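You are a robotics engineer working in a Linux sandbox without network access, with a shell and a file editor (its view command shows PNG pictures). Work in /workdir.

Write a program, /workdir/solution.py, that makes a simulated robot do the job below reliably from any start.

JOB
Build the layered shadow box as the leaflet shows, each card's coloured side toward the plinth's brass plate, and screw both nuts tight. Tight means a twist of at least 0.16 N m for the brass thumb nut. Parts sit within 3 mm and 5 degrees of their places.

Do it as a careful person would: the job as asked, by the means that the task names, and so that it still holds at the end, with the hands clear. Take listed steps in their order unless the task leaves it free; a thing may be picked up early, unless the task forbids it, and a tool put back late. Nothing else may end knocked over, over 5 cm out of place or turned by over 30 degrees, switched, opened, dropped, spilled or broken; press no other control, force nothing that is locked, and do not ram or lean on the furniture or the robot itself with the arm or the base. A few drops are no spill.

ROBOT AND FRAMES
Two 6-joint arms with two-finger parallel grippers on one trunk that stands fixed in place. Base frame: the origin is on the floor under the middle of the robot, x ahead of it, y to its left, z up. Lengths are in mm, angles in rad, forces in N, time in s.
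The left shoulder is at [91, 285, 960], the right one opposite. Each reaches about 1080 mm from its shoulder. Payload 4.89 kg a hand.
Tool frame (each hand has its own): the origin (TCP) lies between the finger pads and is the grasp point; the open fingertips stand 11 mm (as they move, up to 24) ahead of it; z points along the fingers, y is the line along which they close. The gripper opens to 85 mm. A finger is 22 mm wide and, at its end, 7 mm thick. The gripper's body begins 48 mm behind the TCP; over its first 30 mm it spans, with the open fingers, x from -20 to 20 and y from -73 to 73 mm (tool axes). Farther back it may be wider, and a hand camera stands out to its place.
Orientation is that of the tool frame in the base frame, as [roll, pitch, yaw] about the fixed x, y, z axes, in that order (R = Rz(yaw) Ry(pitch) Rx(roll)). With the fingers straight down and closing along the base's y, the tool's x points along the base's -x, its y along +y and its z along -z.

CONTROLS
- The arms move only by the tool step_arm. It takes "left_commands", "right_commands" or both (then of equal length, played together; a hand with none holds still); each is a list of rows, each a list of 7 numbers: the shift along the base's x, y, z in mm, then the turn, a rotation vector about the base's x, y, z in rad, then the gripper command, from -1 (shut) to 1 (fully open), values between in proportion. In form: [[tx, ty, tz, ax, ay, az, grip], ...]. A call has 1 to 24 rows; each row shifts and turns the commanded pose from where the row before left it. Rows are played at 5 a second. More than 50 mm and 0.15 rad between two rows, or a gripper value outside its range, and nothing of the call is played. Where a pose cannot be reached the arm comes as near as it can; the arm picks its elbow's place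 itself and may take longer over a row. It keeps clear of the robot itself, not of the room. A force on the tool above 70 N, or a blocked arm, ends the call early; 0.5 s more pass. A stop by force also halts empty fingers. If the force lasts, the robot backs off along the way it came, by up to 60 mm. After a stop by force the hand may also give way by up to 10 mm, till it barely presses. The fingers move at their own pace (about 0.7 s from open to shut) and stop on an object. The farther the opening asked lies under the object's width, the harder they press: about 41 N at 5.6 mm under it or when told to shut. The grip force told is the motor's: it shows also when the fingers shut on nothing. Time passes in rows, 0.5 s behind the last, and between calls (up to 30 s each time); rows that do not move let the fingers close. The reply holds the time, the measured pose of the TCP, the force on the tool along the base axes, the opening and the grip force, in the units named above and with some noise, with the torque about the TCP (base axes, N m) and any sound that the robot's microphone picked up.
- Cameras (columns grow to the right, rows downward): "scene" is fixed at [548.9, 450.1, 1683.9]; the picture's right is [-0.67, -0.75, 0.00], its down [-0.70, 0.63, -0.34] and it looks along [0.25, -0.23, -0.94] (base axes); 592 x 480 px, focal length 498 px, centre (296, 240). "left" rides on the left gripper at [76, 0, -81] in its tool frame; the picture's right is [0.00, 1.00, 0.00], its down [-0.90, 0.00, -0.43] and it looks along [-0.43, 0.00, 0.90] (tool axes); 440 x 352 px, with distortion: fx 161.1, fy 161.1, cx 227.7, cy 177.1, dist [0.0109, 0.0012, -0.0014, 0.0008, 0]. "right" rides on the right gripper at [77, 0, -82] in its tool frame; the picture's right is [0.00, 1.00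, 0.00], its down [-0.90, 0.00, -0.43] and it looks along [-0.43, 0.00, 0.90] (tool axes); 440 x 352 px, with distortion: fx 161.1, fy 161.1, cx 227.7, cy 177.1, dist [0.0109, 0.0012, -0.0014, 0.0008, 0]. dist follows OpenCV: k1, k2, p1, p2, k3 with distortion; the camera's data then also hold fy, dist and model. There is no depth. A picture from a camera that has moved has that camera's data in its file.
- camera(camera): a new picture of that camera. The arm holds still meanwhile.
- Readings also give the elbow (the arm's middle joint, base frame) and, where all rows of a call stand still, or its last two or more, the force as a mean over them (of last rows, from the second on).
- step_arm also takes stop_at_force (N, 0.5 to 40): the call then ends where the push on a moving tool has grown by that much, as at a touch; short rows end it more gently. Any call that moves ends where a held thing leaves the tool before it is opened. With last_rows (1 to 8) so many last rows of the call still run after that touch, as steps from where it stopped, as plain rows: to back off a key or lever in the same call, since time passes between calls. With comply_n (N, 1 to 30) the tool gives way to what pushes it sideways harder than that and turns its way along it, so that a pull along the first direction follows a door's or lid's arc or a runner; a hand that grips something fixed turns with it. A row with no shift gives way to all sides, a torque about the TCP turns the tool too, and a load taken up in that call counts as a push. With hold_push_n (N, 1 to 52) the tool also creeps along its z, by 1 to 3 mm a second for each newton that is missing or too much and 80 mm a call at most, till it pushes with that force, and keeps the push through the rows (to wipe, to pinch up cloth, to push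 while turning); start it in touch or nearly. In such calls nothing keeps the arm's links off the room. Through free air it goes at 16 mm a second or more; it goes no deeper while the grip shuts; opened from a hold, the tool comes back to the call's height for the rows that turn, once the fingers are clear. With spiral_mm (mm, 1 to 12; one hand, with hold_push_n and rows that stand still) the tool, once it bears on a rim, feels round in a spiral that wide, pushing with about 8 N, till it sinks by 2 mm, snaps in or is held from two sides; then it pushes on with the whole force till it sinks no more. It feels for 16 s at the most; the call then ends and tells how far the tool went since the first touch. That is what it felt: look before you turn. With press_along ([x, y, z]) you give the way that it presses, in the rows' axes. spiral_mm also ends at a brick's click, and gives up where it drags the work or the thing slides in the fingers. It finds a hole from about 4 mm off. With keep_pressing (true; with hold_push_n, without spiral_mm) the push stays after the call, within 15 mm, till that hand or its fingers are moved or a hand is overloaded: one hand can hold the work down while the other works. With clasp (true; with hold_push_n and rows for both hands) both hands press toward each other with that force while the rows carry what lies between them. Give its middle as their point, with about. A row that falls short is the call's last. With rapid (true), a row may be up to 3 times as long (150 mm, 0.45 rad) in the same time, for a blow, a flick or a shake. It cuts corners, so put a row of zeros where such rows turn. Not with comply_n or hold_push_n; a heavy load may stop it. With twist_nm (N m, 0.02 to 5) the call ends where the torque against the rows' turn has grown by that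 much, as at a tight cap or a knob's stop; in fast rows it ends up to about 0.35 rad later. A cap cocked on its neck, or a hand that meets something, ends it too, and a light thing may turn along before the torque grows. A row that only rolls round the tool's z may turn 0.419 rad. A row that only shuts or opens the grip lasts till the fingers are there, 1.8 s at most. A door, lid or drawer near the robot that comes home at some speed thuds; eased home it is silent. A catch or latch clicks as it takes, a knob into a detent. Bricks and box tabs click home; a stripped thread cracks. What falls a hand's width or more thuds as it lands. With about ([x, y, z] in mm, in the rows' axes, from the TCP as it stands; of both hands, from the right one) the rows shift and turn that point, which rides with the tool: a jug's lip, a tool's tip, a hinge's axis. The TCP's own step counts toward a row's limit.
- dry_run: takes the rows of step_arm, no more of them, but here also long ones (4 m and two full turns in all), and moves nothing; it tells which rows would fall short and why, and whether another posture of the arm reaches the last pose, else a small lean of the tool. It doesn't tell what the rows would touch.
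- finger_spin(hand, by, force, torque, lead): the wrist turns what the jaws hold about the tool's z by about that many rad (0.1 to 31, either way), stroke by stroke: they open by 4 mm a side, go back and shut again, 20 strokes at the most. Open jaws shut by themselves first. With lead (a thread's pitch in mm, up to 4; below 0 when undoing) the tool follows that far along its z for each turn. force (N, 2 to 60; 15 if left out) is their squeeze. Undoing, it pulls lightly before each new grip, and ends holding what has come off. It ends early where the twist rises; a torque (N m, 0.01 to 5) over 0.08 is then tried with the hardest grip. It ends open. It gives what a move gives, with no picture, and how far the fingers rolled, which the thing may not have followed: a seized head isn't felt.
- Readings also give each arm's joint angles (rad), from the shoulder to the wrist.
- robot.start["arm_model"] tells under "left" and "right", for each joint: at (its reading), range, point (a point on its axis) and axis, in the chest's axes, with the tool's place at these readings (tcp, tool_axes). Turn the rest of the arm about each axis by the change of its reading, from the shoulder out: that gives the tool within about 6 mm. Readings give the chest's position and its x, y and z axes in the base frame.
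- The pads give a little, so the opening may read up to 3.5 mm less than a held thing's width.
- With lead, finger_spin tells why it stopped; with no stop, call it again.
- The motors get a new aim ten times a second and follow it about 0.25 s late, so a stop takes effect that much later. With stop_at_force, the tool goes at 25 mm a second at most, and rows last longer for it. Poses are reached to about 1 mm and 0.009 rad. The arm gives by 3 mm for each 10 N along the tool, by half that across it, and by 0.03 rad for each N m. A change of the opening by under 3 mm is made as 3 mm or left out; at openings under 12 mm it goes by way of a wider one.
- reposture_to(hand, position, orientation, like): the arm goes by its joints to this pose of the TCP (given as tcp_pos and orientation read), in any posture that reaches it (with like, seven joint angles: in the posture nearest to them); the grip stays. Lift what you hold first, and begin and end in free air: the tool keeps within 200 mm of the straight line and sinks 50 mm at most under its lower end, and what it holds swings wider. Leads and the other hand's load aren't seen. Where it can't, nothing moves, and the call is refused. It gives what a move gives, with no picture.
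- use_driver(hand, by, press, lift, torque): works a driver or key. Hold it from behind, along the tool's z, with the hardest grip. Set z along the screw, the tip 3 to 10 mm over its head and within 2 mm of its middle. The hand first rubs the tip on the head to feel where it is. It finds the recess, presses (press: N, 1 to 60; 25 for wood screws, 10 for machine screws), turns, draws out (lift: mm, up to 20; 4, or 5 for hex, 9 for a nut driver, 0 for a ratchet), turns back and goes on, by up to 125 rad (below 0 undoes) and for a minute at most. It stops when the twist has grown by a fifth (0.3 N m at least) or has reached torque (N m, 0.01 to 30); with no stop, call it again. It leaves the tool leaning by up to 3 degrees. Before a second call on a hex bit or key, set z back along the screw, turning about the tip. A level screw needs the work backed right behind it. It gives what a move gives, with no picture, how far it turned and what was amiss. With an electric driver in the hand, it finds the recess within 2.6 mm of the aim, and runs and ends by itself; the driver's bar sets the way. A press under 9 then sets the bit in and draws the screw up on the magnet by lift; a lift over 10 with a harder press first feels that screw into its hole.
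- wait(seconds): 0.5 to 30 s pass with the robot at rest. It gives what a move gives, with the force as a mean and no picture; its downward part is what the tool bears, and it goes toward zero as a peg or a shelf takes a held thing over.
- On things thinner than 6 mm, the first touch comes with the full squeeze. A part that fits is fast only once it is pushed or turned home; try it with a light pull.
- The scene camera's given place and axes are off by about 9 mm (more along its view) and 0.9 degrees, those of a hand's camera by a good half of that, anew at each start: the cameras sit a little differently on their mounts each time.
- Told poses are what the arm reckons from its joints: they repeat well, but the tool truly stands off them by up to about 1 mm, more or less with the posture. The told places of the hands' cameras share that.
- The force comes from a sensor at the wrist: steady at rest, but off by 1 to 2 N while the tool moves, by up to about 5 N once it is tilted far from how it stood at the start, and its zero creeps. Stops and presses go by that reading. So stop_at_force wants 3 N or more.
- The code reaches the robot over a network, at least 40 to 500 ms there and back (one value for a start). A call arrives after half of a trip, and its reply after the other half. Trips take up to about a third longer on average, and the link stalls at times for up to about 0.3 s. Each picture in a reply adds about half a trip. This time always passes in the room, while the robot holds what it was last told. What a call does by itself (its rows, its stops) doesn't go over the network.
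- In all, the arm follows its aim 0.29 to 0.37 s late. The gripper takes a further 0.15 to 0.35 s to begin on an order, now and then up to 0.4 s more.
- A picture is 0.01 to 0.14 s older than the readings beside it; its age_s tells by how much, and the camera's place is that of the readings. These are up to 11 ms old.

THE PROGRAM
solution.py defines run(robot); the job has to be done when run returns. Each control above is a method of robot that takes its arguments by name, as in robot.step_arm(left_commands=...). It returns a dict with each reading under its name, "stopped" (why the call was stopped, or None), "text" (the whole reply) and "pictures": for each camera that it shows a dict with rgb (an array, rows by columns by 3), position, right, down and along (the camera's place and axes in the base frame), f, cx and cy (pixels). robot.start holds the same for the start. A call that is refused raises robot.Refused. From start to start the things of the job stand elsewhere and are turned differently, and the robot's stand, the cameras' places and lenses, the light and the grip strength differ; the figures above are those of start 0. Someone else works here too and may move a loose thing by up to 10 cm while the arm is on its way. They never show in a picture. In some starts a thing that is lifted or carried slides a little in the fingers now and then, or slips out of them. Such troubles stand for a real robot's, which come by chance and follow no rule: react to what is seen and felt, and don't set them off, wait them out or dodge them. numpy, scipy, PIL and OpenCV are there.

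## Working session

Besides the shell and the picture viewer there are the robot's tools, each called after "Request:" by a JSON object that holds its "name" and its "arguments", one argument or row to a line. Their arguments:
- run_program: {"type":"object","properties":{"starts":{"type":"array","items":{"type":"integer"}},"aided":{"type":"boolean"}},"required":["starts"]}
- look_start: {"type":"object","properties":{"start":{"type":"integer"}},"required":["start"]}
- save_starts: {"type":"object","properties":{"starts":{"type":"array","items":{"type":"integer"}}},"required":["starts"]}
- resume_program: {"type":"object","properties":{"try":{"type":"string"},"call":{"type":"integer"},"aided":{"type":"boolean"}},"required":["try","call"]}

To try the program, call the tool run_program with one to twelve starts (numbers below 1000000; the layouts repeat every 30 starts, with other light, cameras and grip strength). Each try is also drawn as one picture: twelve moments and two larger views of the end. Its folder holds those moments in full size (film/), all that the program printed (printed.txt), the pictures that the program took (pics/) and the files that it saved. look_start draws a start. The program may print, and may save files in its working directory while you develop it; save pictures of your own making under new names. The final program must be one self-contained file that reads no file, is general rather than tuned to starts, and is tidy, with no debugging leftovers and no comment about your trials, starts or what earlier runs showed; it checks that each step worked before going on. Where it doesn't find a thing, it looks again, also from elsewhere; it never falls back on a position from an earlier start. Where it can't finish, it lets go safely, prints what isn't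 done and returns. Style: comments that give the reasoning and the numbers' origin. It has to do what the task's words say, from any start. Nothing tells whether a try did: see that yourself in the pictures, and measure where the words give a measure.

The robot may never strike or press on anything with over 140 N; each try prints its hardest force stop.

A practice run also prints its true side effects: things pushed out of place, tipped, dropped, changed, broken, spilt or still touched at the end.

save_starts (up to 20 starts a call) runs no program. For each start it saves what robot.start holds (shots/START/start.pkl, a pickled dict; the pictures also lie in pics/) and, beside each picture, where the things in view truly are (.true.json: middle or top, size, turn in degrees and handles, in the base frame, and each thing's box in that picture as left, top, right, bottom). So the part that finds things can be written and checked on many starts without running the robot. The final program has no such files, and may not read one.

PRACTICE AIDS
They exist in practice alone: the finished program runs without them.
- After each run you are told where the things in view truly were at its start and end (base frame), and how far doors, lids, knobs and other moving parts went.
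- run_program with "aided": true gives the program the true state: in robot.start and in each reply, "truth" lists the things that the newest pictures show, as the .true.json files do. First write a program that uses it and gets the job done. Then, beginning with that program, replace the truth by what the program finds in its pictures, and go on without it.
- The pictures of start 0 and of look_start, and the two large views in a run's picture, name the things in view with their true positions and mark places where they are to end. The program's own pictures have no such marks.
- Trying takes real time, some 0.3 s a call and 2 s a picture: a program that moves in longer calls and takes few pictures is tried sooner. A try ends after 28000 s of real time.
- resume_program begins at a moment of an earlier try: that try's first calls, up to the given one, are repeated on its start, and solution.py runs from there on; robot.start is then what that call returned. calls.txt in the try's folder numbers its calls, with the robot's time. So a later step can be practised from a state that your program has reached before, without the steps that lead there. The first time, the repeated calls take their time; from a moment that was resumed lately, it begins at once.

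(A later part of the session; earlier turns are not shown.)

```bash
cd /workdir; sed -n 1,370p src/b_sight.py
```

```text
# ------------------------------------------------------------------------------- looking

# A hand's camera in the tool's frame, and how far it may sit off that (mm and degrees).
CAMERA = shift(76, 0, -81) @ frame(np.zeros(3), (-0.431, 0, 0.902), Y)
MOUNT_SLACK = np.array([5, 5, 10, 0.6, 0.6, 0.6])

# What belongs to the board, in the board's frame: the cards' holders and the walls' pins.
HOLDERS = [(-70, 182), (0, 182), (70, 182), (140, 182), (5, -182), (72, -182), (140, -182)]
PINS = [(-68, -182), (-134, -182)]

# Eye, target and the picture's upward direction for a first round over the board, in its
# frame. They look in from three sides, which is what tells how the camera sits.
ROUND = [((-220, 110, 270), (20, 170, 40), -X), ((-20, 60, 300), (30, 200, 0), Y),
         ((-200, 0, 230), (60, 0, 10), -X), ((-20, -40, 300), (0, -190, 0), -Y),
         ((-220, -120, 270), (0, -170, 40), -X)]

STANDING = np.array([1, 1, 0, 0, 0, 0.6])       # the ways a thing can move, in mm and degrees
LOOSE = np.array([1, 1, 1, 0.8, 0.8, 0.8])
HALF_TURNS = turn(np.vstack([0 * X, X, Y, Z]), 180)

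# The ways a carried part can move between the pads.
IN_HAND = {"wall": (0.4, 1.5, 3, 1, 0.3, 0.3), "card": (1.5, 0.4, 3, 0.3, 2, 0.3),
           "roof": (1.5, 0.4, 3, 0.3, 1, 0.3), "nut": (1, 1, 1, 0, 0, 0)}
PLAY = (0.5, 0.5, 0.5, 0.3, 0.3, 0.3)           # of a wall or the roof on the rods

BORNE_OUT = 0.3         # share of an outline that pictures must bear out; chance gives about 0.1
BEYOND_DOUBT = 0.43     # a fallen part gives 0.5 or more, and a half-right match for it up to 0.4
BRASS_BORNE_OUT = 0.6   # the same for a nut's patch of brass, where a good match gives 0.9


def aim(eye, target, up, above=15):
    """The tool pose that shows the target so many degrees over the picture's middle, where
    the fingers do not cover it."""
    ahead = unit(np.asarray(target, float) - eye)
    return frame(eye, ahead, np.cross(ahead, up)) @ turn(X, -above) @ inv(CAMERA)


def distinct(poses, middle, cell=15):
    """The first of the poses for each place, to so many mm, and each rough direction."""
    keys = np.c_[(poses @ shift(middle))[:, :3, 3] / cell, 22 / cell * abs(poses[:, :3, 1])]
    return poses[np.sort(np.unique(np.rint(keys), axis=0, return_index=True)[1])]


class Sight:
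    """Finds the things in the hands' pictures and keeps the world's poses up to date."""

    def __init__(self, world):
        self.world = world
        self.cameras = {"left": Camera(), "right": Camera()}
        self.dice = np.random.default_rng(0)
        self.fresh = None           # the thing that was last found from close by

    # -- taking pictures

    def look(self, hand="left"):
        world = self.world
        picture = world.robot.camera(camera=hand)["pictures"][hand]
        arms = Boxes.join([world.left.boxes(), world.right.boxes()])
        return View(picture, self.cameras[hand], Boxes(arms.frames[0], arms.half))

    def look_from(self, pose, hand="left"):
        arm = getattr(self.world, hand)
        arm.travel(pose, None if arm.load else 0.0)
        return self.look(hand)

    def look_at(self, points, blinds, nearest, earlier, fronts=None, hand="left"):
        """A picture from a free place that has most of these points in sight, is close to
        them, and is on another side than the earlier pictures. Flat things are looked at from
        one of their fronts, whose lengths tell how good they are."""
        arm, target = getattr(self.world, hand), points.mean(0)
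        around, steep, far = np.array(list(itertools.product(
            range(0, 360, 30), (15, 35, 55), nearest * np.array([1, 1.3, 1.65, 2.1])))).T
        ways = (turn(Z, around) @ turn(Y, steep))[:, :3, 2]
        eyes = target + far[:, None] * ways
        shown = np.array([(blinds.hit(eye, points - eye) > 0.98).mean() for eye in eyes])
        before = np.array([0 * Z] + [unit(view.pose[:3, 3] - target) for view in earlier])
        merit = shown ** 2 * (0.2 + norm(ways[:, None] - before, axis=2).min(1).clip(0, 0.7)) / far
        if fronts is not None:
            merit *= np.max([ways @ front for front in fronts], axis=0).clip(0, 0.7) ** 3
        ups = turn(Z, np.arange(5, 360, 45))[:, :3, 0]
        poses = np.array([aim(eye, target, up, 22) for eye in eyes for up in ups])
        effort = norm(poses[:, :3, :3] - arm.pose[:3, :3], axis=(1, 2))
        merit = np.repeat(merit, len(ups)) * (1 - 0.07 * effort) * (arm.spare(poses) > 3)
        best = np.argsort(-merit)[:min(300, np.count_nonzero(merit))]
        free = arm.laden(poses[best], 20.0).gap(self.world.obstacles(arm, arm.load)) > 15
        for pose in poses[best[free]][:8]:
            with contextlib.suppress(NoWay):
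                return [self.look_from(pose, hand)]
        return []

    def look_closely(self, thing, earlier=()):
        """Two pictures of the thing from new sides."""
        points, views = carry(thing.pose, OUTLINES[thing.name].point[::3]), []
        back, nearest = thing.pose[:3, 1], 140 if thing.kind == "nut" else 210
        fronts = (-back, 0.7 * back, 0.25 * Z) if thing.kind == "card" else None
        for _ in range(2):
            views += self.look_at(points + Z, self.blinds(thing), nearest, [*earlier, *views], fronts)
        return views

    # -- matching one thing

    def blinds(self, *without):
        """The boxes of all things but these and what is built on them."""
        gone = [part for thing in without for part in self.world.family(thing)]
        return Boxes.join([thing.boxes for thing in self.world.things if thing not in gone])

    def overlap(self, thing, poses):
        """How deep the thing would sink into others in these poses; pins and rods may be in holes."""
        others = self.blinds(thing)
        stout = others.half[:, :2].max(1) > 3
        return -SOLIDS[thing.kind].at(poses).gap(Boxes(others.frames[stout], others.half[stout]), 0.0)

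    def unexplained(self, thing, views):
        """The views without the edges that all other things account for."""
        dash, blinds = np.array([[6], [-6]]), self.blinds(thing)
        lines = [carry(other.pose, OUTLINES[other.name].point[:, None] + dash * OUTLINES[other.name].tangent[:, None])
                 for other in self.world.things if other is not thing]
        return [view.ignoring(np.concatenate(lines), blinds) for view in views]

    def mistaken(self, thing, poses):
        """Whether the leaflet's drawings could pass for the thing in these poses: they have edges
        everywhere, and are as pale as a card's back and the pane. Nor does a part that slips end
        up more than 200 mm away."""
        leaflet, middles = self.world.one("leaflet"), (poses @ shift(thing.middle))[:, :3, 3]
        pale = (poses[:, :3, 1] @ leaflet.pose[:3, 2] > 0) | (thing.name == "clear pane")
        far = thing.dropped is not None and norm((middles - thing.dropped[:3, 3])[:, :2], axis=1) > 200
        return far | (leaflet.boxes.distance(middles) < np.where(pale, 35, 6))

    def afloat(self, thing, poses):
        """How far the thing is from resting on anything; it would slide down the leaflet."""
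        points = OUTLINES[thing.name].point[::2] @ poses[:, :3, :3].transpose(0, 2, 1) + poses[:, None, :3, 3]
        gaps = self.blinds(thing, self.world.one("leaflet")).distance(points.reshape(-1, 3))
        return abs(gaps.reshape(len(poses), -1).min(1))

    def agreement(self, things, views):
        """From 0 to 1 for each point of these things' edges in sight, whether the pictures show an
        edge there, to within half a pixel and half a millimetre."""
        scores = [np.zeros(0)]
        for thing, view in itertools.product(things, views):
            blinds = Boxes.join([other.boxes for other in self.world.things if other is not thing])
            edges = view.edges(OUTLINES[thing.name], thing.pose[None], blinds)
            if len(edges.seen):
                offsets, clearness = view.offsets(edges, 1.5)
                leeway = 0.5 * np.hypot(1, view.focal / edges.seen[:, 2])
                scores.append(np.sqrt(clearness) * np.exp(-(offsets / leeway) ** 2))
        return np.concatenate(scores)

    def support(self, things, views):
        """The share of these things' edges in sight that the pictures bear out."""
        scores = self.agreement(things, views)
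        return scores.sum() / max(len(scores), 25)

    def plausible(self, thing):
        """Whether the thing can be at rest in its supposed pose."""
        pose = thing.pose[None]
        return self.overlap(thing, pose)[0] < 8 and self.afloat(thing, pose)[0] < 8 and not self.mistaken(thing, pose)[0]

    def sharpest(self, thing, views, poses):
        """The poses fitted to the pictures, those first that most edges bear out beyond chance."""
        fits = []
        for thing.pose in poses:
            fit(views, [thing], {(thing,): 3 * LOOSE}, self.world.things)
            # Seen edge-on, all of a card's outline falls on a single line.
            across = (thing.pose @ SLABS[thing.kind][0])[:3, 1]
            merit = sum(np.clip(4 * abs(unit(view.pose[:3, 3] - thing.place) @ across), 0.3, 1)
                        * (self.agreement([thing], [view]) - 0.22).sum() for view in views)
            fits.append((merit - 0.5 * abs(merit) * (not self.plausible(thing)), thing.pose))
        return np.array([pose for _, pose in sorted(fits, key=first, reverse=True)])

    def rater(self, thing, views, thinning=1, resting=False):
        """A function that rates poses of the thing. One that is resting has to touch something,
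        must not sink into anything, and is more likely upright than not."""
        outline, blinds = OUTLINES[thing.name][::thinning], self.blinds(thing)

        def rate(poses, reach):
            merit = merit_of(views, outline, poses, blinds, reach)
            if resting:
                loss = 0.5 * np.clip((self.afloat(thing, poses) - 0.7 * reach) / (2 * reach), 0, 1)
                merit -= abs(merit) * (loss + self.mistaken(thing, poses) + 0.04 * (1 - poses[:, 2, 2]))
            return merit

        return rate

    def framed_poses(self, thing, views):
        """Poses that put one of the thing's two large faces on edges in these pictures."""
        outline, table, slab = OUTLINES[thing.name], self.world.one("table"), SLABS[thing.kind][0]
        size, poses = np.ptp(carry(inv(slab), outline.point), axis=0), []
        for paint, halves in zip(outline.paint[0], (HALF_TURNS[::2], HALF_TURNS[1::2])):
            faces = np.concatenate([view.oblongs(view.strokes(paint, thing.place), size[0], size[2])
                                    for view in views])
            faces = faces[(abs(carry(inv(table.pose), faces[:, :3, 3]) - (30, 30, 90)) < (280, 330, 115)).all(1)]
            keys = np.c_[faces[:, :3, 3] / 6, 10 * faces[:, :3, 1], 5 * abs(faces[:, :3, 0])]
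            faces = faces[np.unique(np.rint(keys), axis=0, return_index=True)[1]]
            poses.append((faces[:, None] @ halves).reshape(-1, 4, 4) @ inv(slab))
        return np.concatenate(poses)

    def toppled_poses(self, thing, count=400000):
        """Random poses for the thing toppled near where it was lost, lying flat or leaning on
        something. They catch a pale card whose edges are too faint to trace."""
        dice, (slab, size), world = self.dice, SLABS[thing.kind], self.world
        spread = dice.choice((0.3, 1.0), (2, count, 1))
        poses = (shift(spread[0] * dice.normal(0, (45, 45, 0), (count, 3)) + dice.normal(0, 25, (count, 1)) * Y @ (
                 lost := thing.pose if thing.dropped is None else thing.dropped)[:3, :3].T) @ lost @ slab
                 @ turn(spread[1] * dice.normal(0, (0, 12, 15), (count, 3))) @ turn(X, dice.uniform(-110, 110, count)))
        heights = dice.choice((0, 3, 20, 125), count) * dice.random(count)      # of its lowest corner
        poses[:, 2, 3] = world.one("board").place[2] + heights + abs(poses[:, 2, :3]) @ size / 2
        props, keep = self.blinds(thing, world.one("board"), world.one("table")), []
        for some in np.array_split(poses @ inv(slab), count // 2000):
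            gap = SOLIDS[thing.kind].at(some).gap(props, 5.0)
            keep.append(some[(gap < 5) | (abs(some[:, 2, :3]).max(1) > 0.99)])
        return np.concatenate(keep)

    def fallen_poses(self, thing, views):
        """Some quite different poses in which the thing may lie, by the newest pictures."""
        views, best = self.unexplained(thing, views[-4:]), [thing.pose]
        rate = self.rater(thing, views, 1 + len(OUTLINES[thing.name].point) // 40)
        for poses, depth in ((self.framed_poses(thing, views[-3:]), 15), (self.toppled_poses(thing), 8)):
            found = []
            for k in range(0, len(poses), 2000):
                some = poses[k:k + 2000]
                some = some[(self.overlap(thing, some) < depth) & ~self.mistaken(thing, some)]
                found += zip(rate(some, 3.5), some)
            ranked = np.array([thing.pose] + [pose for _, pose in sorted(found, key=first, reverse=True)[:150]])
            best += list(distinct(ranked[1:], thing.middle, 6)[:50])
        poses = climb(rate, np.array(best), 5 * LOOSE, thing.middle, self.dice)
        return distinct(poses[~self.mistaken(thing, poses)], thing.middle, 10)[:30]

    def rough_poses(self, thing, views, upright):
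        """Some quite different poses that put the thing where the views agree on its colour.

        Each 5 mm cell over the table gets the share of views that show the colour there. A
        pose is good if cells just inside its edges have a high share and those outside a low one.
        """
        if thing.kind == "nut":
            return self.brass_spots(thing, views)
        if not upright:
            return self.fallen_poses(thing, views)
        outline, blinds, dice = OUTLINES[thing.name], self.blinds(thing), self.dice
        shape = np.array([124, 128, 36])
        corner = self.world.one("table").place + (-210, -290, 0)
        cells = corner + 5.0 * np.indices(shape).reshape(3, -1).T
        votes, seen_by = np.zeros((2, len(cells)))
        for view in views:
            seen = carry(inv(view.pose), cells)
            shown = view.shows(seen, blinds)
            votes[shown] += likeness(view.colours(view.project(seen[shown])), lit(outline.paint[0, 0], 0.5))
            seen_by += shown
        share = votes / (seen_by + 0.7)
        spans = outline.span.reshape(-1, 3)
        odds = norm(spans, axis=1).clip(0, 10)
        some = dice.choice(len(spans), 70, p=odds / odds.sum())
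        probes = np.vstack([outline.point[some // 2] + way * unit(spans[some]) for way in (4, -7)])

        def rate(poses, _):
            points = probes @ poses[:, :3, :3].transpose(0, 2, 1) + (poses[:, None, :3, 3] - corner)
            index = np.clip(np.rint(points / 5).astype(int), 0, shape - 1)
            values = share.reshape(shape)[index[..., 0], index[..., 1], index[..., 2]]
            return values[:, :70].sum(1) - 0.6 * values[:, 70:].sum(1)

        count = 40000
        poses = turn(Z, dice.uniform(0, 360, count))
        # What lies loose has something under it, which rules out most of the cells.
        odds = share ** 4 * (abs(blinds.distance(cells)) < 130) + 1e-9
        anchors = np.einsum("nij,nj->ni", poses[:, :3, :3], dice.choice(probes[:70], count))
        poses[:, :3, 3] = dice.choice(cells, count, p=odds / odds.sum()) - anchors
        poses[:, 2, 3] = self.world.one("board").place[2]
        poses = distinct(poses[np.argsort(-rate(poses, 0))[:3000]], thing.middle)[:200]
        poses = climb(rate, poses, 12 * STANDING, thing.middle, dice)
        return distinct(poses[self.overlap(thing, poses) < 15], thing.middle)[:16]

    def match(self, thing, views, poses, upright):
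        """Put the thing at its best match from these rough poses; returns whether the pictures
        bear it out.

        The best matches are compared with their half turns, which look much alike.
        """
        if not len(poses):
            return False
        if thing.kind == "nut":
            return self.match_nut(thing, views, poses)
        slack, held = 8 * (STANDING if upright else LOOSE), thing is self.world.left.load
        lying = not (upright or held)
        views = self.unexplained(thing, views[-6:]) if lying else views
        rate = self.rater(thing, views, 1 + len(OUTLINES[thing.name].point) // 100, lying)
        best = (self.sharpest(thing, views, poses) if lying else climb(rate, poses, slack, thing.middle, self.dice))[:2, None]
        turns = shift(thing.middle) @ (HALF_TURNS[::3] if upright else HALF_TURNS) @ shift(-thing.middle)
        poses = climb(self.rater(thing, views, 1, lying), (best @ turns).reshape(-1, 4, 4),
                      slack / 3, thing.middle, self.dice)
        if lying:
            poses = self.sharpest(thing, views, np.concatenate([best[:, 0], poses]))[:1]
        if thing.kind == "plinth":      # its outline does not tell front from back
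            poses = poses @ HALF_TURNS[3 * (poses[:, :3, 0] @ thing.pose[:3, 0] < 0)]
        if thing.kind == "roof":        # nor the roof's top from its underside
            poses = poses @ turns[1 * (poses[:, 2, 2] < 0)]
        self.world.put(thing, poses[0])
        if not self.refit(thing, views, slack / 3, poses):
            return False
        if not upright:
            self.set_level(thing, views)
        if thing.kind == "card":        # with its rim in the same place, its window or sun decides
            poses = thing.pose @ turns
            thing.pose = poses[np.argmax(self.rater(thing, views)(poses, 2.0) + poses[:, 2, 2])]
        return held or self.plausible(thing)

    def match_closely(self, thing, views, upright):
        """Match the thing near its supposed pose; returns how sure that is, or zero. A fallen part
        can be taken for itself shifted along an edge or swung about one, so it is sought anew."""
        if upright or thing.kind == "nut" or not views:
            return float(self.match(thing, views, thing.pose[None], upright))
        poses = np.array([thing.pose, *self.fallen_poses(thing, views)])
        return self.match(thing, views, poses, False) * self.support([thing], self.unexplained(thing, views))

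    def set_level(self, thing, views):
        """A thing that nearly stands on the board or the table does stand on it."""
        board = self.world.one("board")
        on_board = (abs(carry(inv(board.pose), thing.place)[:2]) < SOLIDS["board"].half[0, :2]).all()
        floor = (board if on_board else self.world.one("table")).place[2]
        if tilt_of(thing.pose) < 1.5 and abs(thing.place[2] - floor) < 4:
            middle = carry(thing.pose, thing.middle)
            thing.pose = frame((*middle[:2], floor), Z, thing.pose[:3, 0])
            fit(views, [thing], {(thing,): 3 * STANDING}, self.world.things, (2, 1.5))

    # -- matching a nut

    def yellow(self, nut):
        """The boxes of what could pass for this nut: the leaflet has brass in its drawings."""
        world = self.world
        return Boxes.join([Boxes.of((-37, 37, -64, -61, 2, 18)).at(world.one("plinth").pose)] + [
            Boxes(thing.boxes.frames, thing.boxes.half + 1.5) for thing in world.things
            if thing.name in ("nut", "yellow card", "leaflet") and thing is not nut])

    def brass_around(self, nut, views, pose):
        return Brass(views, carry(pose, nut.middle), self.blinds(nut), self.yellow(nut))

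    def brass_spots(self, nut, views):
        """Upright poses for the nut on what lies behind each brass patch in the pictures."""
        blinds, yellow, spots = self.blinds(nut), self.yellow(nut), [np.zeros((0, 4))]
        for view in views:
            _, _, sizes, middles = cv2.connectedComponentsWithStats(np.uint8(brass_shares(view) > 0.5))
            eye, rays = view.pose[:3, 3], view.rays(middles[1:])
            depth = blinds.hit(eye, rays).clip(0, 1000)
            area = sizes[1:, cv2.CC_STAT_AREA] * (depth / view.focal) ** 2      # all of it has 300 to 600
            good = (area > 60) & (area < 1500) & (depth < 700) & (rays[:, 2] < -0.2)
            good &= np.minimum(yellow.hit(eye, rays) - 5, view.blinds.hit(eye, rays)) > depth
            heads = eye + (depth + NUT_HEAD / rays[:, 2])[:, None] * rays
            spots.append(np.c_[heads - NUT_HEAD * Z, abs(area - 550)][good])
        spots = np.vstack(spots)
        return distinct(shift(spots[np.argsort(spots[:, 3]), :3]), nut.middle)

    def match_nut(self, nut, views, poses):
        """Rest the nut upright at each of these places, and at the best one in all stances."""
        def rest(near, stances, slack):
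            brass = self.brass_around(nut, views, near)
            ground = Ground(brass.place, self.blinds(nut))

            def rate(poses, _=None):
                merit = brass.rate(ground.rest(poses))
                return merit - abs(merit) * (0.1 * ground.wobble(poses) + 0.03 * (1 - poses[:, 2, 2]))

            poses = shift(brass.place) @ stances @ shift(-nut.middle)
            best = ground.rest(climb(rate, poses, slack, nut.middle, self.dice, 100)[:1])
            return rate(best)[0], brass.support(best[0]), best[0]

        upright = np.eye(4)[None]
        near = max((rest(pose, upright, 5 * STANDING) for pose in poses[:12]), key=first)[2]
        # On level ground it can also lean on its collar, lie on its side or lie on its head.
        stances = turn(Z, np.arange(0, 850, 45)[:17]) @ turn(Y, np.repeat((40, 90, 180), (8, 8, 1)))
        standing, askew = rest(near, upright, 2 * STANDING), rest(near, stances, np.array([3, 3, 3, 15, 15, 0]))
```

```bash
cd /workdir; sed -n 371,712p src/b_sight.py
```

```text
        # A little tilt always fits a little better, as it makes up for small errors.
        _, support, nut.pose = askew if tilt_of(askew[2]) > 12 and askew[0] > 1.02 * standing[0] else standing
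        return support > BRASS_BORNE_OUT

    # -- searching

    def hunt(self, thing, views, upright, guesses=(), patience=12):
        """Search these pictures for the thing, and then more of them, each of the place nearest
        to its last one that has not been seen from two sides yet. Returns whether it is found."""
        world, blinds = self.world, self.blinds(thing)
        grid = np.array(list(itertools.product(range(-190, 280, 20), range(-270, 340, 20), [18])))
        spots = carry(world.one("table").pose, grid)
        spots = spots[(blinds.distance(spots) > 8) & np.isinf(blinds.hit(spots, 0 * spots + Z))]
        last, views, close, matches = thing.pose, list(views), [], [(0.0, thing.pose)]
        for left in range(patience, -1, -1):
            poses = np.array([*guesses, *self.rough_poses(thing, views, upright)] if len(views) > 1 else [])
            # A fallen part may show too little from afar, so each new best match gets a close look.
            if self.match(thing, views, poses, upright) or (not upright and thing.kind != "nut" and min(
                    norm(carry(pose - thing.pose, thing.middle)) for _, pose in matches) > 20):
                close = self.look_closely(thing, close)
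                matches.append((self.match_closely(thing, close, upright), thing.pose))
                if matches[-1][0] > BEYOND_DOUBT or sum(sure > 0 for sure, _ in matches) == 3:
                    break
                views += close
            world.put(thing, last)
            looks = sum((view.shows(carry(inv(view.pose), spots), blinds) for view in views), 0 * spots[:, 0])
            open_spots = spots[looks < 2]
            if not len(open_spots):
                views, open_spots = [], spots
            apart = norm(open_spots[:, None] - open_spots, axis=2) < 100
            focus = np.argmax(np.sqrt(apart.sum(1)) / (100 + norm(open_spots - thing.place, axis=1)))
            # A large part that is lost may stick up anywhere, so the hand keeps its distance.
            nearest = 220 if thing.kind == "nut" else 320
            views += self.look_at(open_spots[apart[focus]], blinds, nearest, views[-2:]) if left else []
            spots = spots[norm(spots - open_spots[focus], axis=1) > 30]
        sure, pose = max(matches, key=first)
        world.put(thing, pose)
        return sure > 0

    def find_nuts(self, views, patience):
        """Look for the nuts that have not been found yet."""
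        world = self.world
        while len(world.all("nut")) < 2:
            nut = Thing("nut", "nut", world.one("board").pose)
            if not self.hunt(nut, views, False, patience=patience):
                return
            world.things.append(nut)

    # -- the first look round

    def find_board(self, view):
        """The board lies on a table about 740 high, somewhere before the left arm. What stands
        on it is not known yet and hides much of its edge, so the table's edge is matched too."""
        world = self.world
        world.things = []
        outline = OUTLINES["board"] + OUTLINES["table"]
        outline.point[len(OUTLINES["board"].point):, 2] -= BOARD_THICKNESS
        nothing = self.blinds()

        def rate(poses, reach):
            return evidence([view], outline, poses, nothing, reach)[0]

        x, y, yaw = self.dice.uniform((650, 50, -20), (950, 500, 20), (4000, 3)).T
        poses = shift(x, y, 740 + BOARD_THICKNESS) @ turn(Z, yaw)
        poses = poses[np.argsort(-rate(poses, 8.0))[:20]]
        board = climb(rate, poses, np.array([20, 20, 0, 0, 0, 3]), 0 * Z, self.dice)[0]
        holders = [board @ shift(x, y, 0) @ turn(Z, 90) for x, y in HOLDERS]
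        world.things = [
            Thing("board", "board", board), Thing("table", "table", board @ shift(-BOARD_THICKNESS * Z)),
            Thing("leaflet", "leaflet", board @ shift(188.5, 0, -BOARD_THICKNESS) @ turn(Y, -60)),
            *(Thing("holder", "holder", pose) for pose in holders),
            *(Thing("pin", "pin", board @ shift(x, y, 0)) for x, y in PINS),
            *(Thing(name, "card", pose) for name, pose in zip(LAYERS, holders))]
        return merit_of([view], OUTLINES["board"], board[None], self.blinds(world.one("board")))[0] > 0

    def balance(self, views):
        """Take the camera's colour cast and brightness from the lit parts of the board."""
        board = self.world.one("board")
        blinds = self.blinds(board)
        colours = [view.beside(view.edges(OUTLINES["board"], board.pose[None], blinds), 6)[0] for view in views]
        views[0].camera.white = views[0].camera.white * np.percentile(np.vstack(colours), 65, axis=0)

    def adjust(self, views, things, reaches):
        """Fit the camera's seat and these things to the pictures, all together."""
        world = self.world
        loose = {(views[0].camera,): MOUNT_SLACK,
                 (world.one("board"), *world.all("holder"), *world.all("pin"), *world.all("card")): 8 * STANDING,
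                 (world.one("table"), world.one("leaflet")): 8 * STANDING}
        for thing in things:
            if thing.kind in ("plinth", "roof", "wall", "card"):
                loose[thing,] = (4, 0, 0, 0, 0, 0) if thing.kind == "card" else 4 * STANDING
        fit(views, things, loose, world.things, reaches)

    def calibrate(self):
        """Find the board and how the left camera sits; returns the pictures taken for it."""
        world, camera = self.world, self.cameras["left"]
        for y in (300, 180, 380):
            views = [self.look_from(aim(np.array([570.0, y, 1160]), (800, y, 750), -X))]
            if not self.find_board(views[0]):
                continue
            board = world.one("board").pose
            views += [self.look_from(aim(carry(board, eye), carry(board, target), up))
                      for eye, target, up in ROUND]
            # A fit that took wrong edges for the board's is begun anew from another guess.
            for _ in range(6):
                self.balance(views[:1])
                self.adjust(views, world.things[:3], (12, 10, 8, 6, 4, 3))
                self.balance(views)
                if self.support(world.things[:1], views) > 0.45:
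                    return views
                camera.pose = nudge(MOUNT_SLACK * self.dice.normal(size=6))
                self.find_board(views[0])
        raise GiveUp("the board is not in sight")

    def sort_cards(self, views):
        """Tell which card stands in which holder, and which way it faces."""
        cards = self.world.all("card")
        poses = np.array([[card.pose @ half @ shift(along * X) for half in HALF_TURNS[::3]
                           for along in range(-12, 13, 4)] for card in cards])
        merit = np.array([[merit_of(views, OUTLINES[name], row, blinds) for name in LAYERS]
                          for row, blinds in zip(poses, map(self.blinds, cards))])
        for slot, layer in zip(*linear_sum_assignment(-merit.max(2))):
            cards[layer].pose = poses[slot, merit[slot, layer].argmax()]

    def face_plinth(self, views):
        """Turn the plinth's frame so that its -y face is the one with the brass plate."""
        plinth = self.world.one("plinth")
        plate = np.array([(x, -63, z) for x in range(-28, 29, 4) for z in (8, 12)])
        blinds, views = self.blinds(plinth), list(views)
        for attempt in range(5):
            votes = 0.0
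            for view, (sign, half) in itertools.product(views, zip((1, -1), HALF_TURNS[::3])):
                seen = carry(inv(view.pose) @ plinth.pose @ half, plate)
                squarely = unit(carry(inv(plinth.pose @ half), view.pose[:3, 3]) - plate[0])[1] < -0.4
                colours = view.colours(view.project(seen[view.shows(seen, blinds) & squarely]))
                # Blue over green is about 0.5 in brass and 0.85 in walnut.
                votes += sign * np.clip((0.72 - colours[:, 2] / colours[:, 1]) / 0.1, -1, 1).sum()
            if abs(votes) > 15:
                plinth.pose = plinth.pose @ HALF_TURNS[0 if votes > 0 else 3]
                return
            side = plinth.pose @ HALF_TURNS[3 * (attempt % 2)]
            views += self.look_at(carry(side, plate - 2 * Y), self.blinds(), 200, views[-2:], [-side[:3, 1]])
        raise GiveUp("the plinth's brass plate is not in sight")

    def survey(self):
        """Find everything. Each thing found tells what hides what, so the large ones go first."""
        world = self.world
        views = self.calibrate()
        self.sort_cards(views)
        known, middle, options = world.things, world.one("board").pose, []
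        # The plinth and the roof can pass for each other, so either is tried first.
        for kinds in itertools.permutations(("plinth", "roof")):
            world.things = list(known)
            for thing in (Thing(kind, kind, middle) for kind in kinds):
                if self.match(thing, views, self.rough_poses(thing, views, True), True):
                    world.things.append(thing)
            options.append((sum(self.support([thing], views) for thing in world.things[len(known):]),
                            world.things))
        world.things = max(options, key=first)[1]
        for kind in [kind for kind in ("plinth", "roof") if not world.all(kind)] + ["wall", "wall"]:
            thing = Thing(kind, kind, middle)
            if not (self.match(thing, views, self.rough_poses(thing, views, True), True)
                    or self.hunt(thing, views, True)):
                raise GiveUp(f"the {kind} is nowhere to be seen")
            world.things.append(thing)
        self.adjust(views, world.things, (3, 2, 1.5, 1.5))
        self.face_plinth(views)
        self.find_nuts(views, 3)        # one that hides behind a card shows once the cards are in

    # -- keeping track

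    def watch(self):
        """A picture of the box from the front, by the right camera."""
        helper, place = self.world.right, self.world.one("plinth").place
        # Held upright, the camera would bring the wrist's last joint to its end.
        post = aim(place + (-320, -110, 190), place + (0, 0, 130), Z + 0.8 * Y, 20)
        if norm(between(helper.pose, post)[0]) > 15:
            helper.travel(post)
        return self.look("right")

    def calibrate_right(self, views):
        """Find how the right camera sat for these pictures, by what the left one has found."""
        world, camera = self.world, views[0].camera
        white, fits = camera.white, []
        things = [thing for thing in world.things if thing.kind != "nut" and thing is not world.left.load]
        for guess in range(5):
            camera.pose, camera.white = nudge(min(guess, 1) * MOUNT_SLACK * self.dice.normal(size=6)), white
            self.balance(views)
            fit(views, things, {(camera,): MOUNT_SLACK}, world.things, (8, 6, 4, 3, 2, 1.5))
            self.balance(views)
            fits.append((self.support(things, views), camera.pose, camera.white))
        _, camera.pose, camera.white = max(fits, key=first)

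    def views_of(self, part):
        """The left camera has a card edge-on, and the roof hides the box from it."""
        return [self.watch(), self.look()] if part.kind in ("card", "roof") else [self.look()]

    def landmarks(self, thing):
        """The thing, and of the box on a plinth what has clear edges: the cards stand in shade."""
        return [part for part in self.world.family(thing) if part is thing or part.kind in ("wall", "roof")]

    def refit(self, part, views, slack, starts, reaches=(3, 2, 1.5, 1.5)):
        """Fit the part from each of these poses, the likeliest first, and keep the best fit if
        the pictures bear it out; returns whether they do. A built part is fitted with the plinth."""
        world = self.world
        if part.kind == "nut":
            brass = self.brass_around(part, views, starts[len(starts) // 2])
            best = climb(brass.rate, starts, np.array(slack), part.middle, self.dice)[0]
            found = brass.support(best) > BRASS_BORNE_OUT
            part.pose = best if found else part.pose
            return found
        base = world.one("plinth") if part in world.built else part
        things, marks = world.family(base), list(dict.fromkeys([part, *self.landmarks(base)]))
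        loose = {(mark,): PLAY for mark in marks if mark is not base}
        loose.update({tuple(things): 2 * STANDING, tuple(world.family(part)): slack})

        def restore(poses):
            for thing, pose in zip(things, poses):
                thing.pose = pose

        def verdict():
            # Among many look-alike edges, a match off the likeliest pose has to be clearly better.
            support = self.support(self.landmarks(part), views)
            moved = norm(carry(part.pose, part.middle) - carry(starts[0], part.middle))
            return support - 0.07 * np.clip(moved / 2.5 - 1, 0, 1), support, [thing.pose for thing in things]

        begun = [thing.pose for thing in things]
        world.put(part, starts[0])
        fits = [verdict()]
        for start in starts:
            restore(begun)
            world.put(part, start)
            fit(views, marks, loose, world.things, reaches)
            fits.append(verdict())
        _, support, poses = max(fits, key=first)
        restore(poses if support > BORNE_OUT else begun)
        return support > BORNE_OUT

    def rivals(self, thing, views):
        """Poses to compare with the thing's. A card may lean either way in its holder, a wall
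        looks much the same when turned round, and a plinth or roof that has been pushed along
        its own edges still matches in part."""
        if thing.kind == "card":
            return frame(thing.place, Z, thing.pose[:3, 0]) @ turn(X, (-4, 4))
        if thing.kind == "wall":
            return [thing.pose @ shift(thing.middle) @ HALF_TURNS[3] @ shift(-thing.middle)]
        if thing.kind not in ("plinth", "roof"):
            return []
        top = next((part for part in self.world.family(thing) if part.kind == "roof"), thing)
        rate = self.rater(top, views, 1 + len(OUTLINES[top.name].point) // 100)
        twists = self.dice.uniform(-1, 1, (600, 6)) * (1, 1, 0, 0, 0, 0.3) * (self.dice.random((600, 6)) < 0.7)
        starts = top.pose @ nudge(twists * self.dice.choice((15, 50), (600, 1)))
        best = climb(rate, starts[np.argsort(-rate(starts, 4.0))[:8]], 4 * STANDING, top.middle, self.dice)
        return best[:2] @ inv(top.pose) @ thing.pose

    def still_there(self, thing, views):
        """Follow a shift of the thing; returns whether it is in sight near where it was."""
        # A card's foot stays in its holder, but it may lean by 4 degrees.
        slack = (1, 0.5, 0, 1.5, 0, 0.3) if thing.kind == "card" else 2.5 * STANDING
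        starts = np.array([thing.pose, *self.rivals(thing, views)])
        return self.refit(thing, views, slack, starts, (5, 3, 2, 1.5, 1.5))

    def confirm(self, thing):
        """Look once more before the fingers go down; returns whether they may.

        The view from just over the fingers may be poor. So a thing that has only now been found
        from close by is trusted: the fingers will feel if it is gone.
        """
        thing = self.world.one("plinth") if thing in self.world.built else thing
        fresh, self.fresh, before = self.fresh, None, thing.pose
        if self.still_there(thing, [self.look()]):
            return max(map(norm, between(before, thing.pose))) < 8
        return thing is fresh

    def find_again(self, thing, *guesses):
        """Look closely at each of the poses that the thing may have, and failing that hunt for it."""
        views, self.fresh = [], thing
        for pose in guesses:
            self.world.put(thing, pose)
            close = self.look_closely(thing)
            views += close
            lying = thing.kind == "nut" or self.world.astray(thing)
            if self.match_closely(thing, close, False) > BEYOND_DOUBT if lying else self.still_there(thing, close):
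                return
            self.world.put(thing, pose)
        if len(self.world.family(thing)) > 1:
            # The box cannot have gone far, and the fingers will feel if it is not where it was.
            self.hunt(thing, views, True, [thing.pose], patience=2)
        elif not self.hunt(thing, views, thing.kind == "plinth", guesses):
            raise GiveUp(f"the {thing.name} is nowhere to be seen")

    def measure_hold(self):
        """See with the right camera how a part sits in the left hand, whichever way that is."""
        arm, views = self.world.left, []
        part = arm.load
        points = carry(part.pose, OUTLINES[part.name].point[::3])
        face = -(part.pose @ SLABS[part.kind][0])[:3, 1]
        fingers = gripper_boxes(arm.opening).at(arm.pose)
        for _ in range(2):
            views += self.look_at(points, Boxes.join([self.blinds(part), fingers]), 230, views,
                                  [face * np.sign(face[2] + 0.6)], "right")
        if not views:
            raise NoWay("the right camera has no place to look from")
        # The arm's small errors differ from those at its post, so these pictures get their own fit.
        views[0].camera = views[-1].camera = Camera()
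        self.calibrate_right(views)
        tips = arm.pose @ shift(fingertip(0) * Z)
        swung = tips @ turn(Y, np.arange(-40, 41, 8)) @ inv(tips) @ part.pose
        if not self.match(part, views, swung, False):
            part.pose = arm.pose @ arm.hold
            raise Trouble(f"it cannot be seen how the {part.name} sits in the fingers")
        holds = inv(arm.pose) @ part.pose[None]
        if part.name in ("clear pane", "roof"):     # their outlines are the same after any half turn
            holds = holds @ shift(part.middle) @ HALF_TURNS @ shift(-part.middle)
        arm.hold = holds[np.argmin(norm((holds - arm.hold)[:, :3, :3], axis=(1, 2)))]
        part.pose = arm.pose @ arm.hold

    def check_load(self):
        """See how far the load has slid in the fingers, and where the plinth stands; returns
        whether the plinth is in sight."""
        arm = self.world.left
        load, views = arm.load, self.views_of(arm.load)
        slides = shift(0, 0, -np.arange(0, 4 if load.kind == "nut" else 16, 4))
        slid = np.array([load.pose, *(slides @ arm.pose @ arm.first_hold)])
        plinth = self.world.one("plinth")
        before, in_sight = plinth.pose, self.still_there(plinth, views)
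        if load.kind == "roof" and max(map(norm, between(before, plinth.pose))) < 4:
            self.world.put(plinth, before)      # in the roof's shade it looks 1 to 2 mm farther off
        if self.refit(load, views, IN_HAND[load.kind], slid):
            arm.hold = inv(arm.pose) @ load.pose
        return in_sight

    def height_over_seat(self, part, seat):
        """Note the part as built; returns how high it looks to stand over its seat, or infinity
        if it is not seen there."""
        world, plinth = self.world, self.world.one("plinth")
        world.built[part], part.pose = seat, plinth.pose @ seat
        starts = shift(0, 0, np.arange(0, 25, 5)) @ part.pose
        found = self.refit(part, self.views_of(part), (0.5, 0.5, 3, 0.7, 0.7, 0.3), starts)
        height = part.place[2] - (plinth.pose @ seat)[2, 3]
        world.put(plinth, plinth.pose)
        return height if found else np.inf
```

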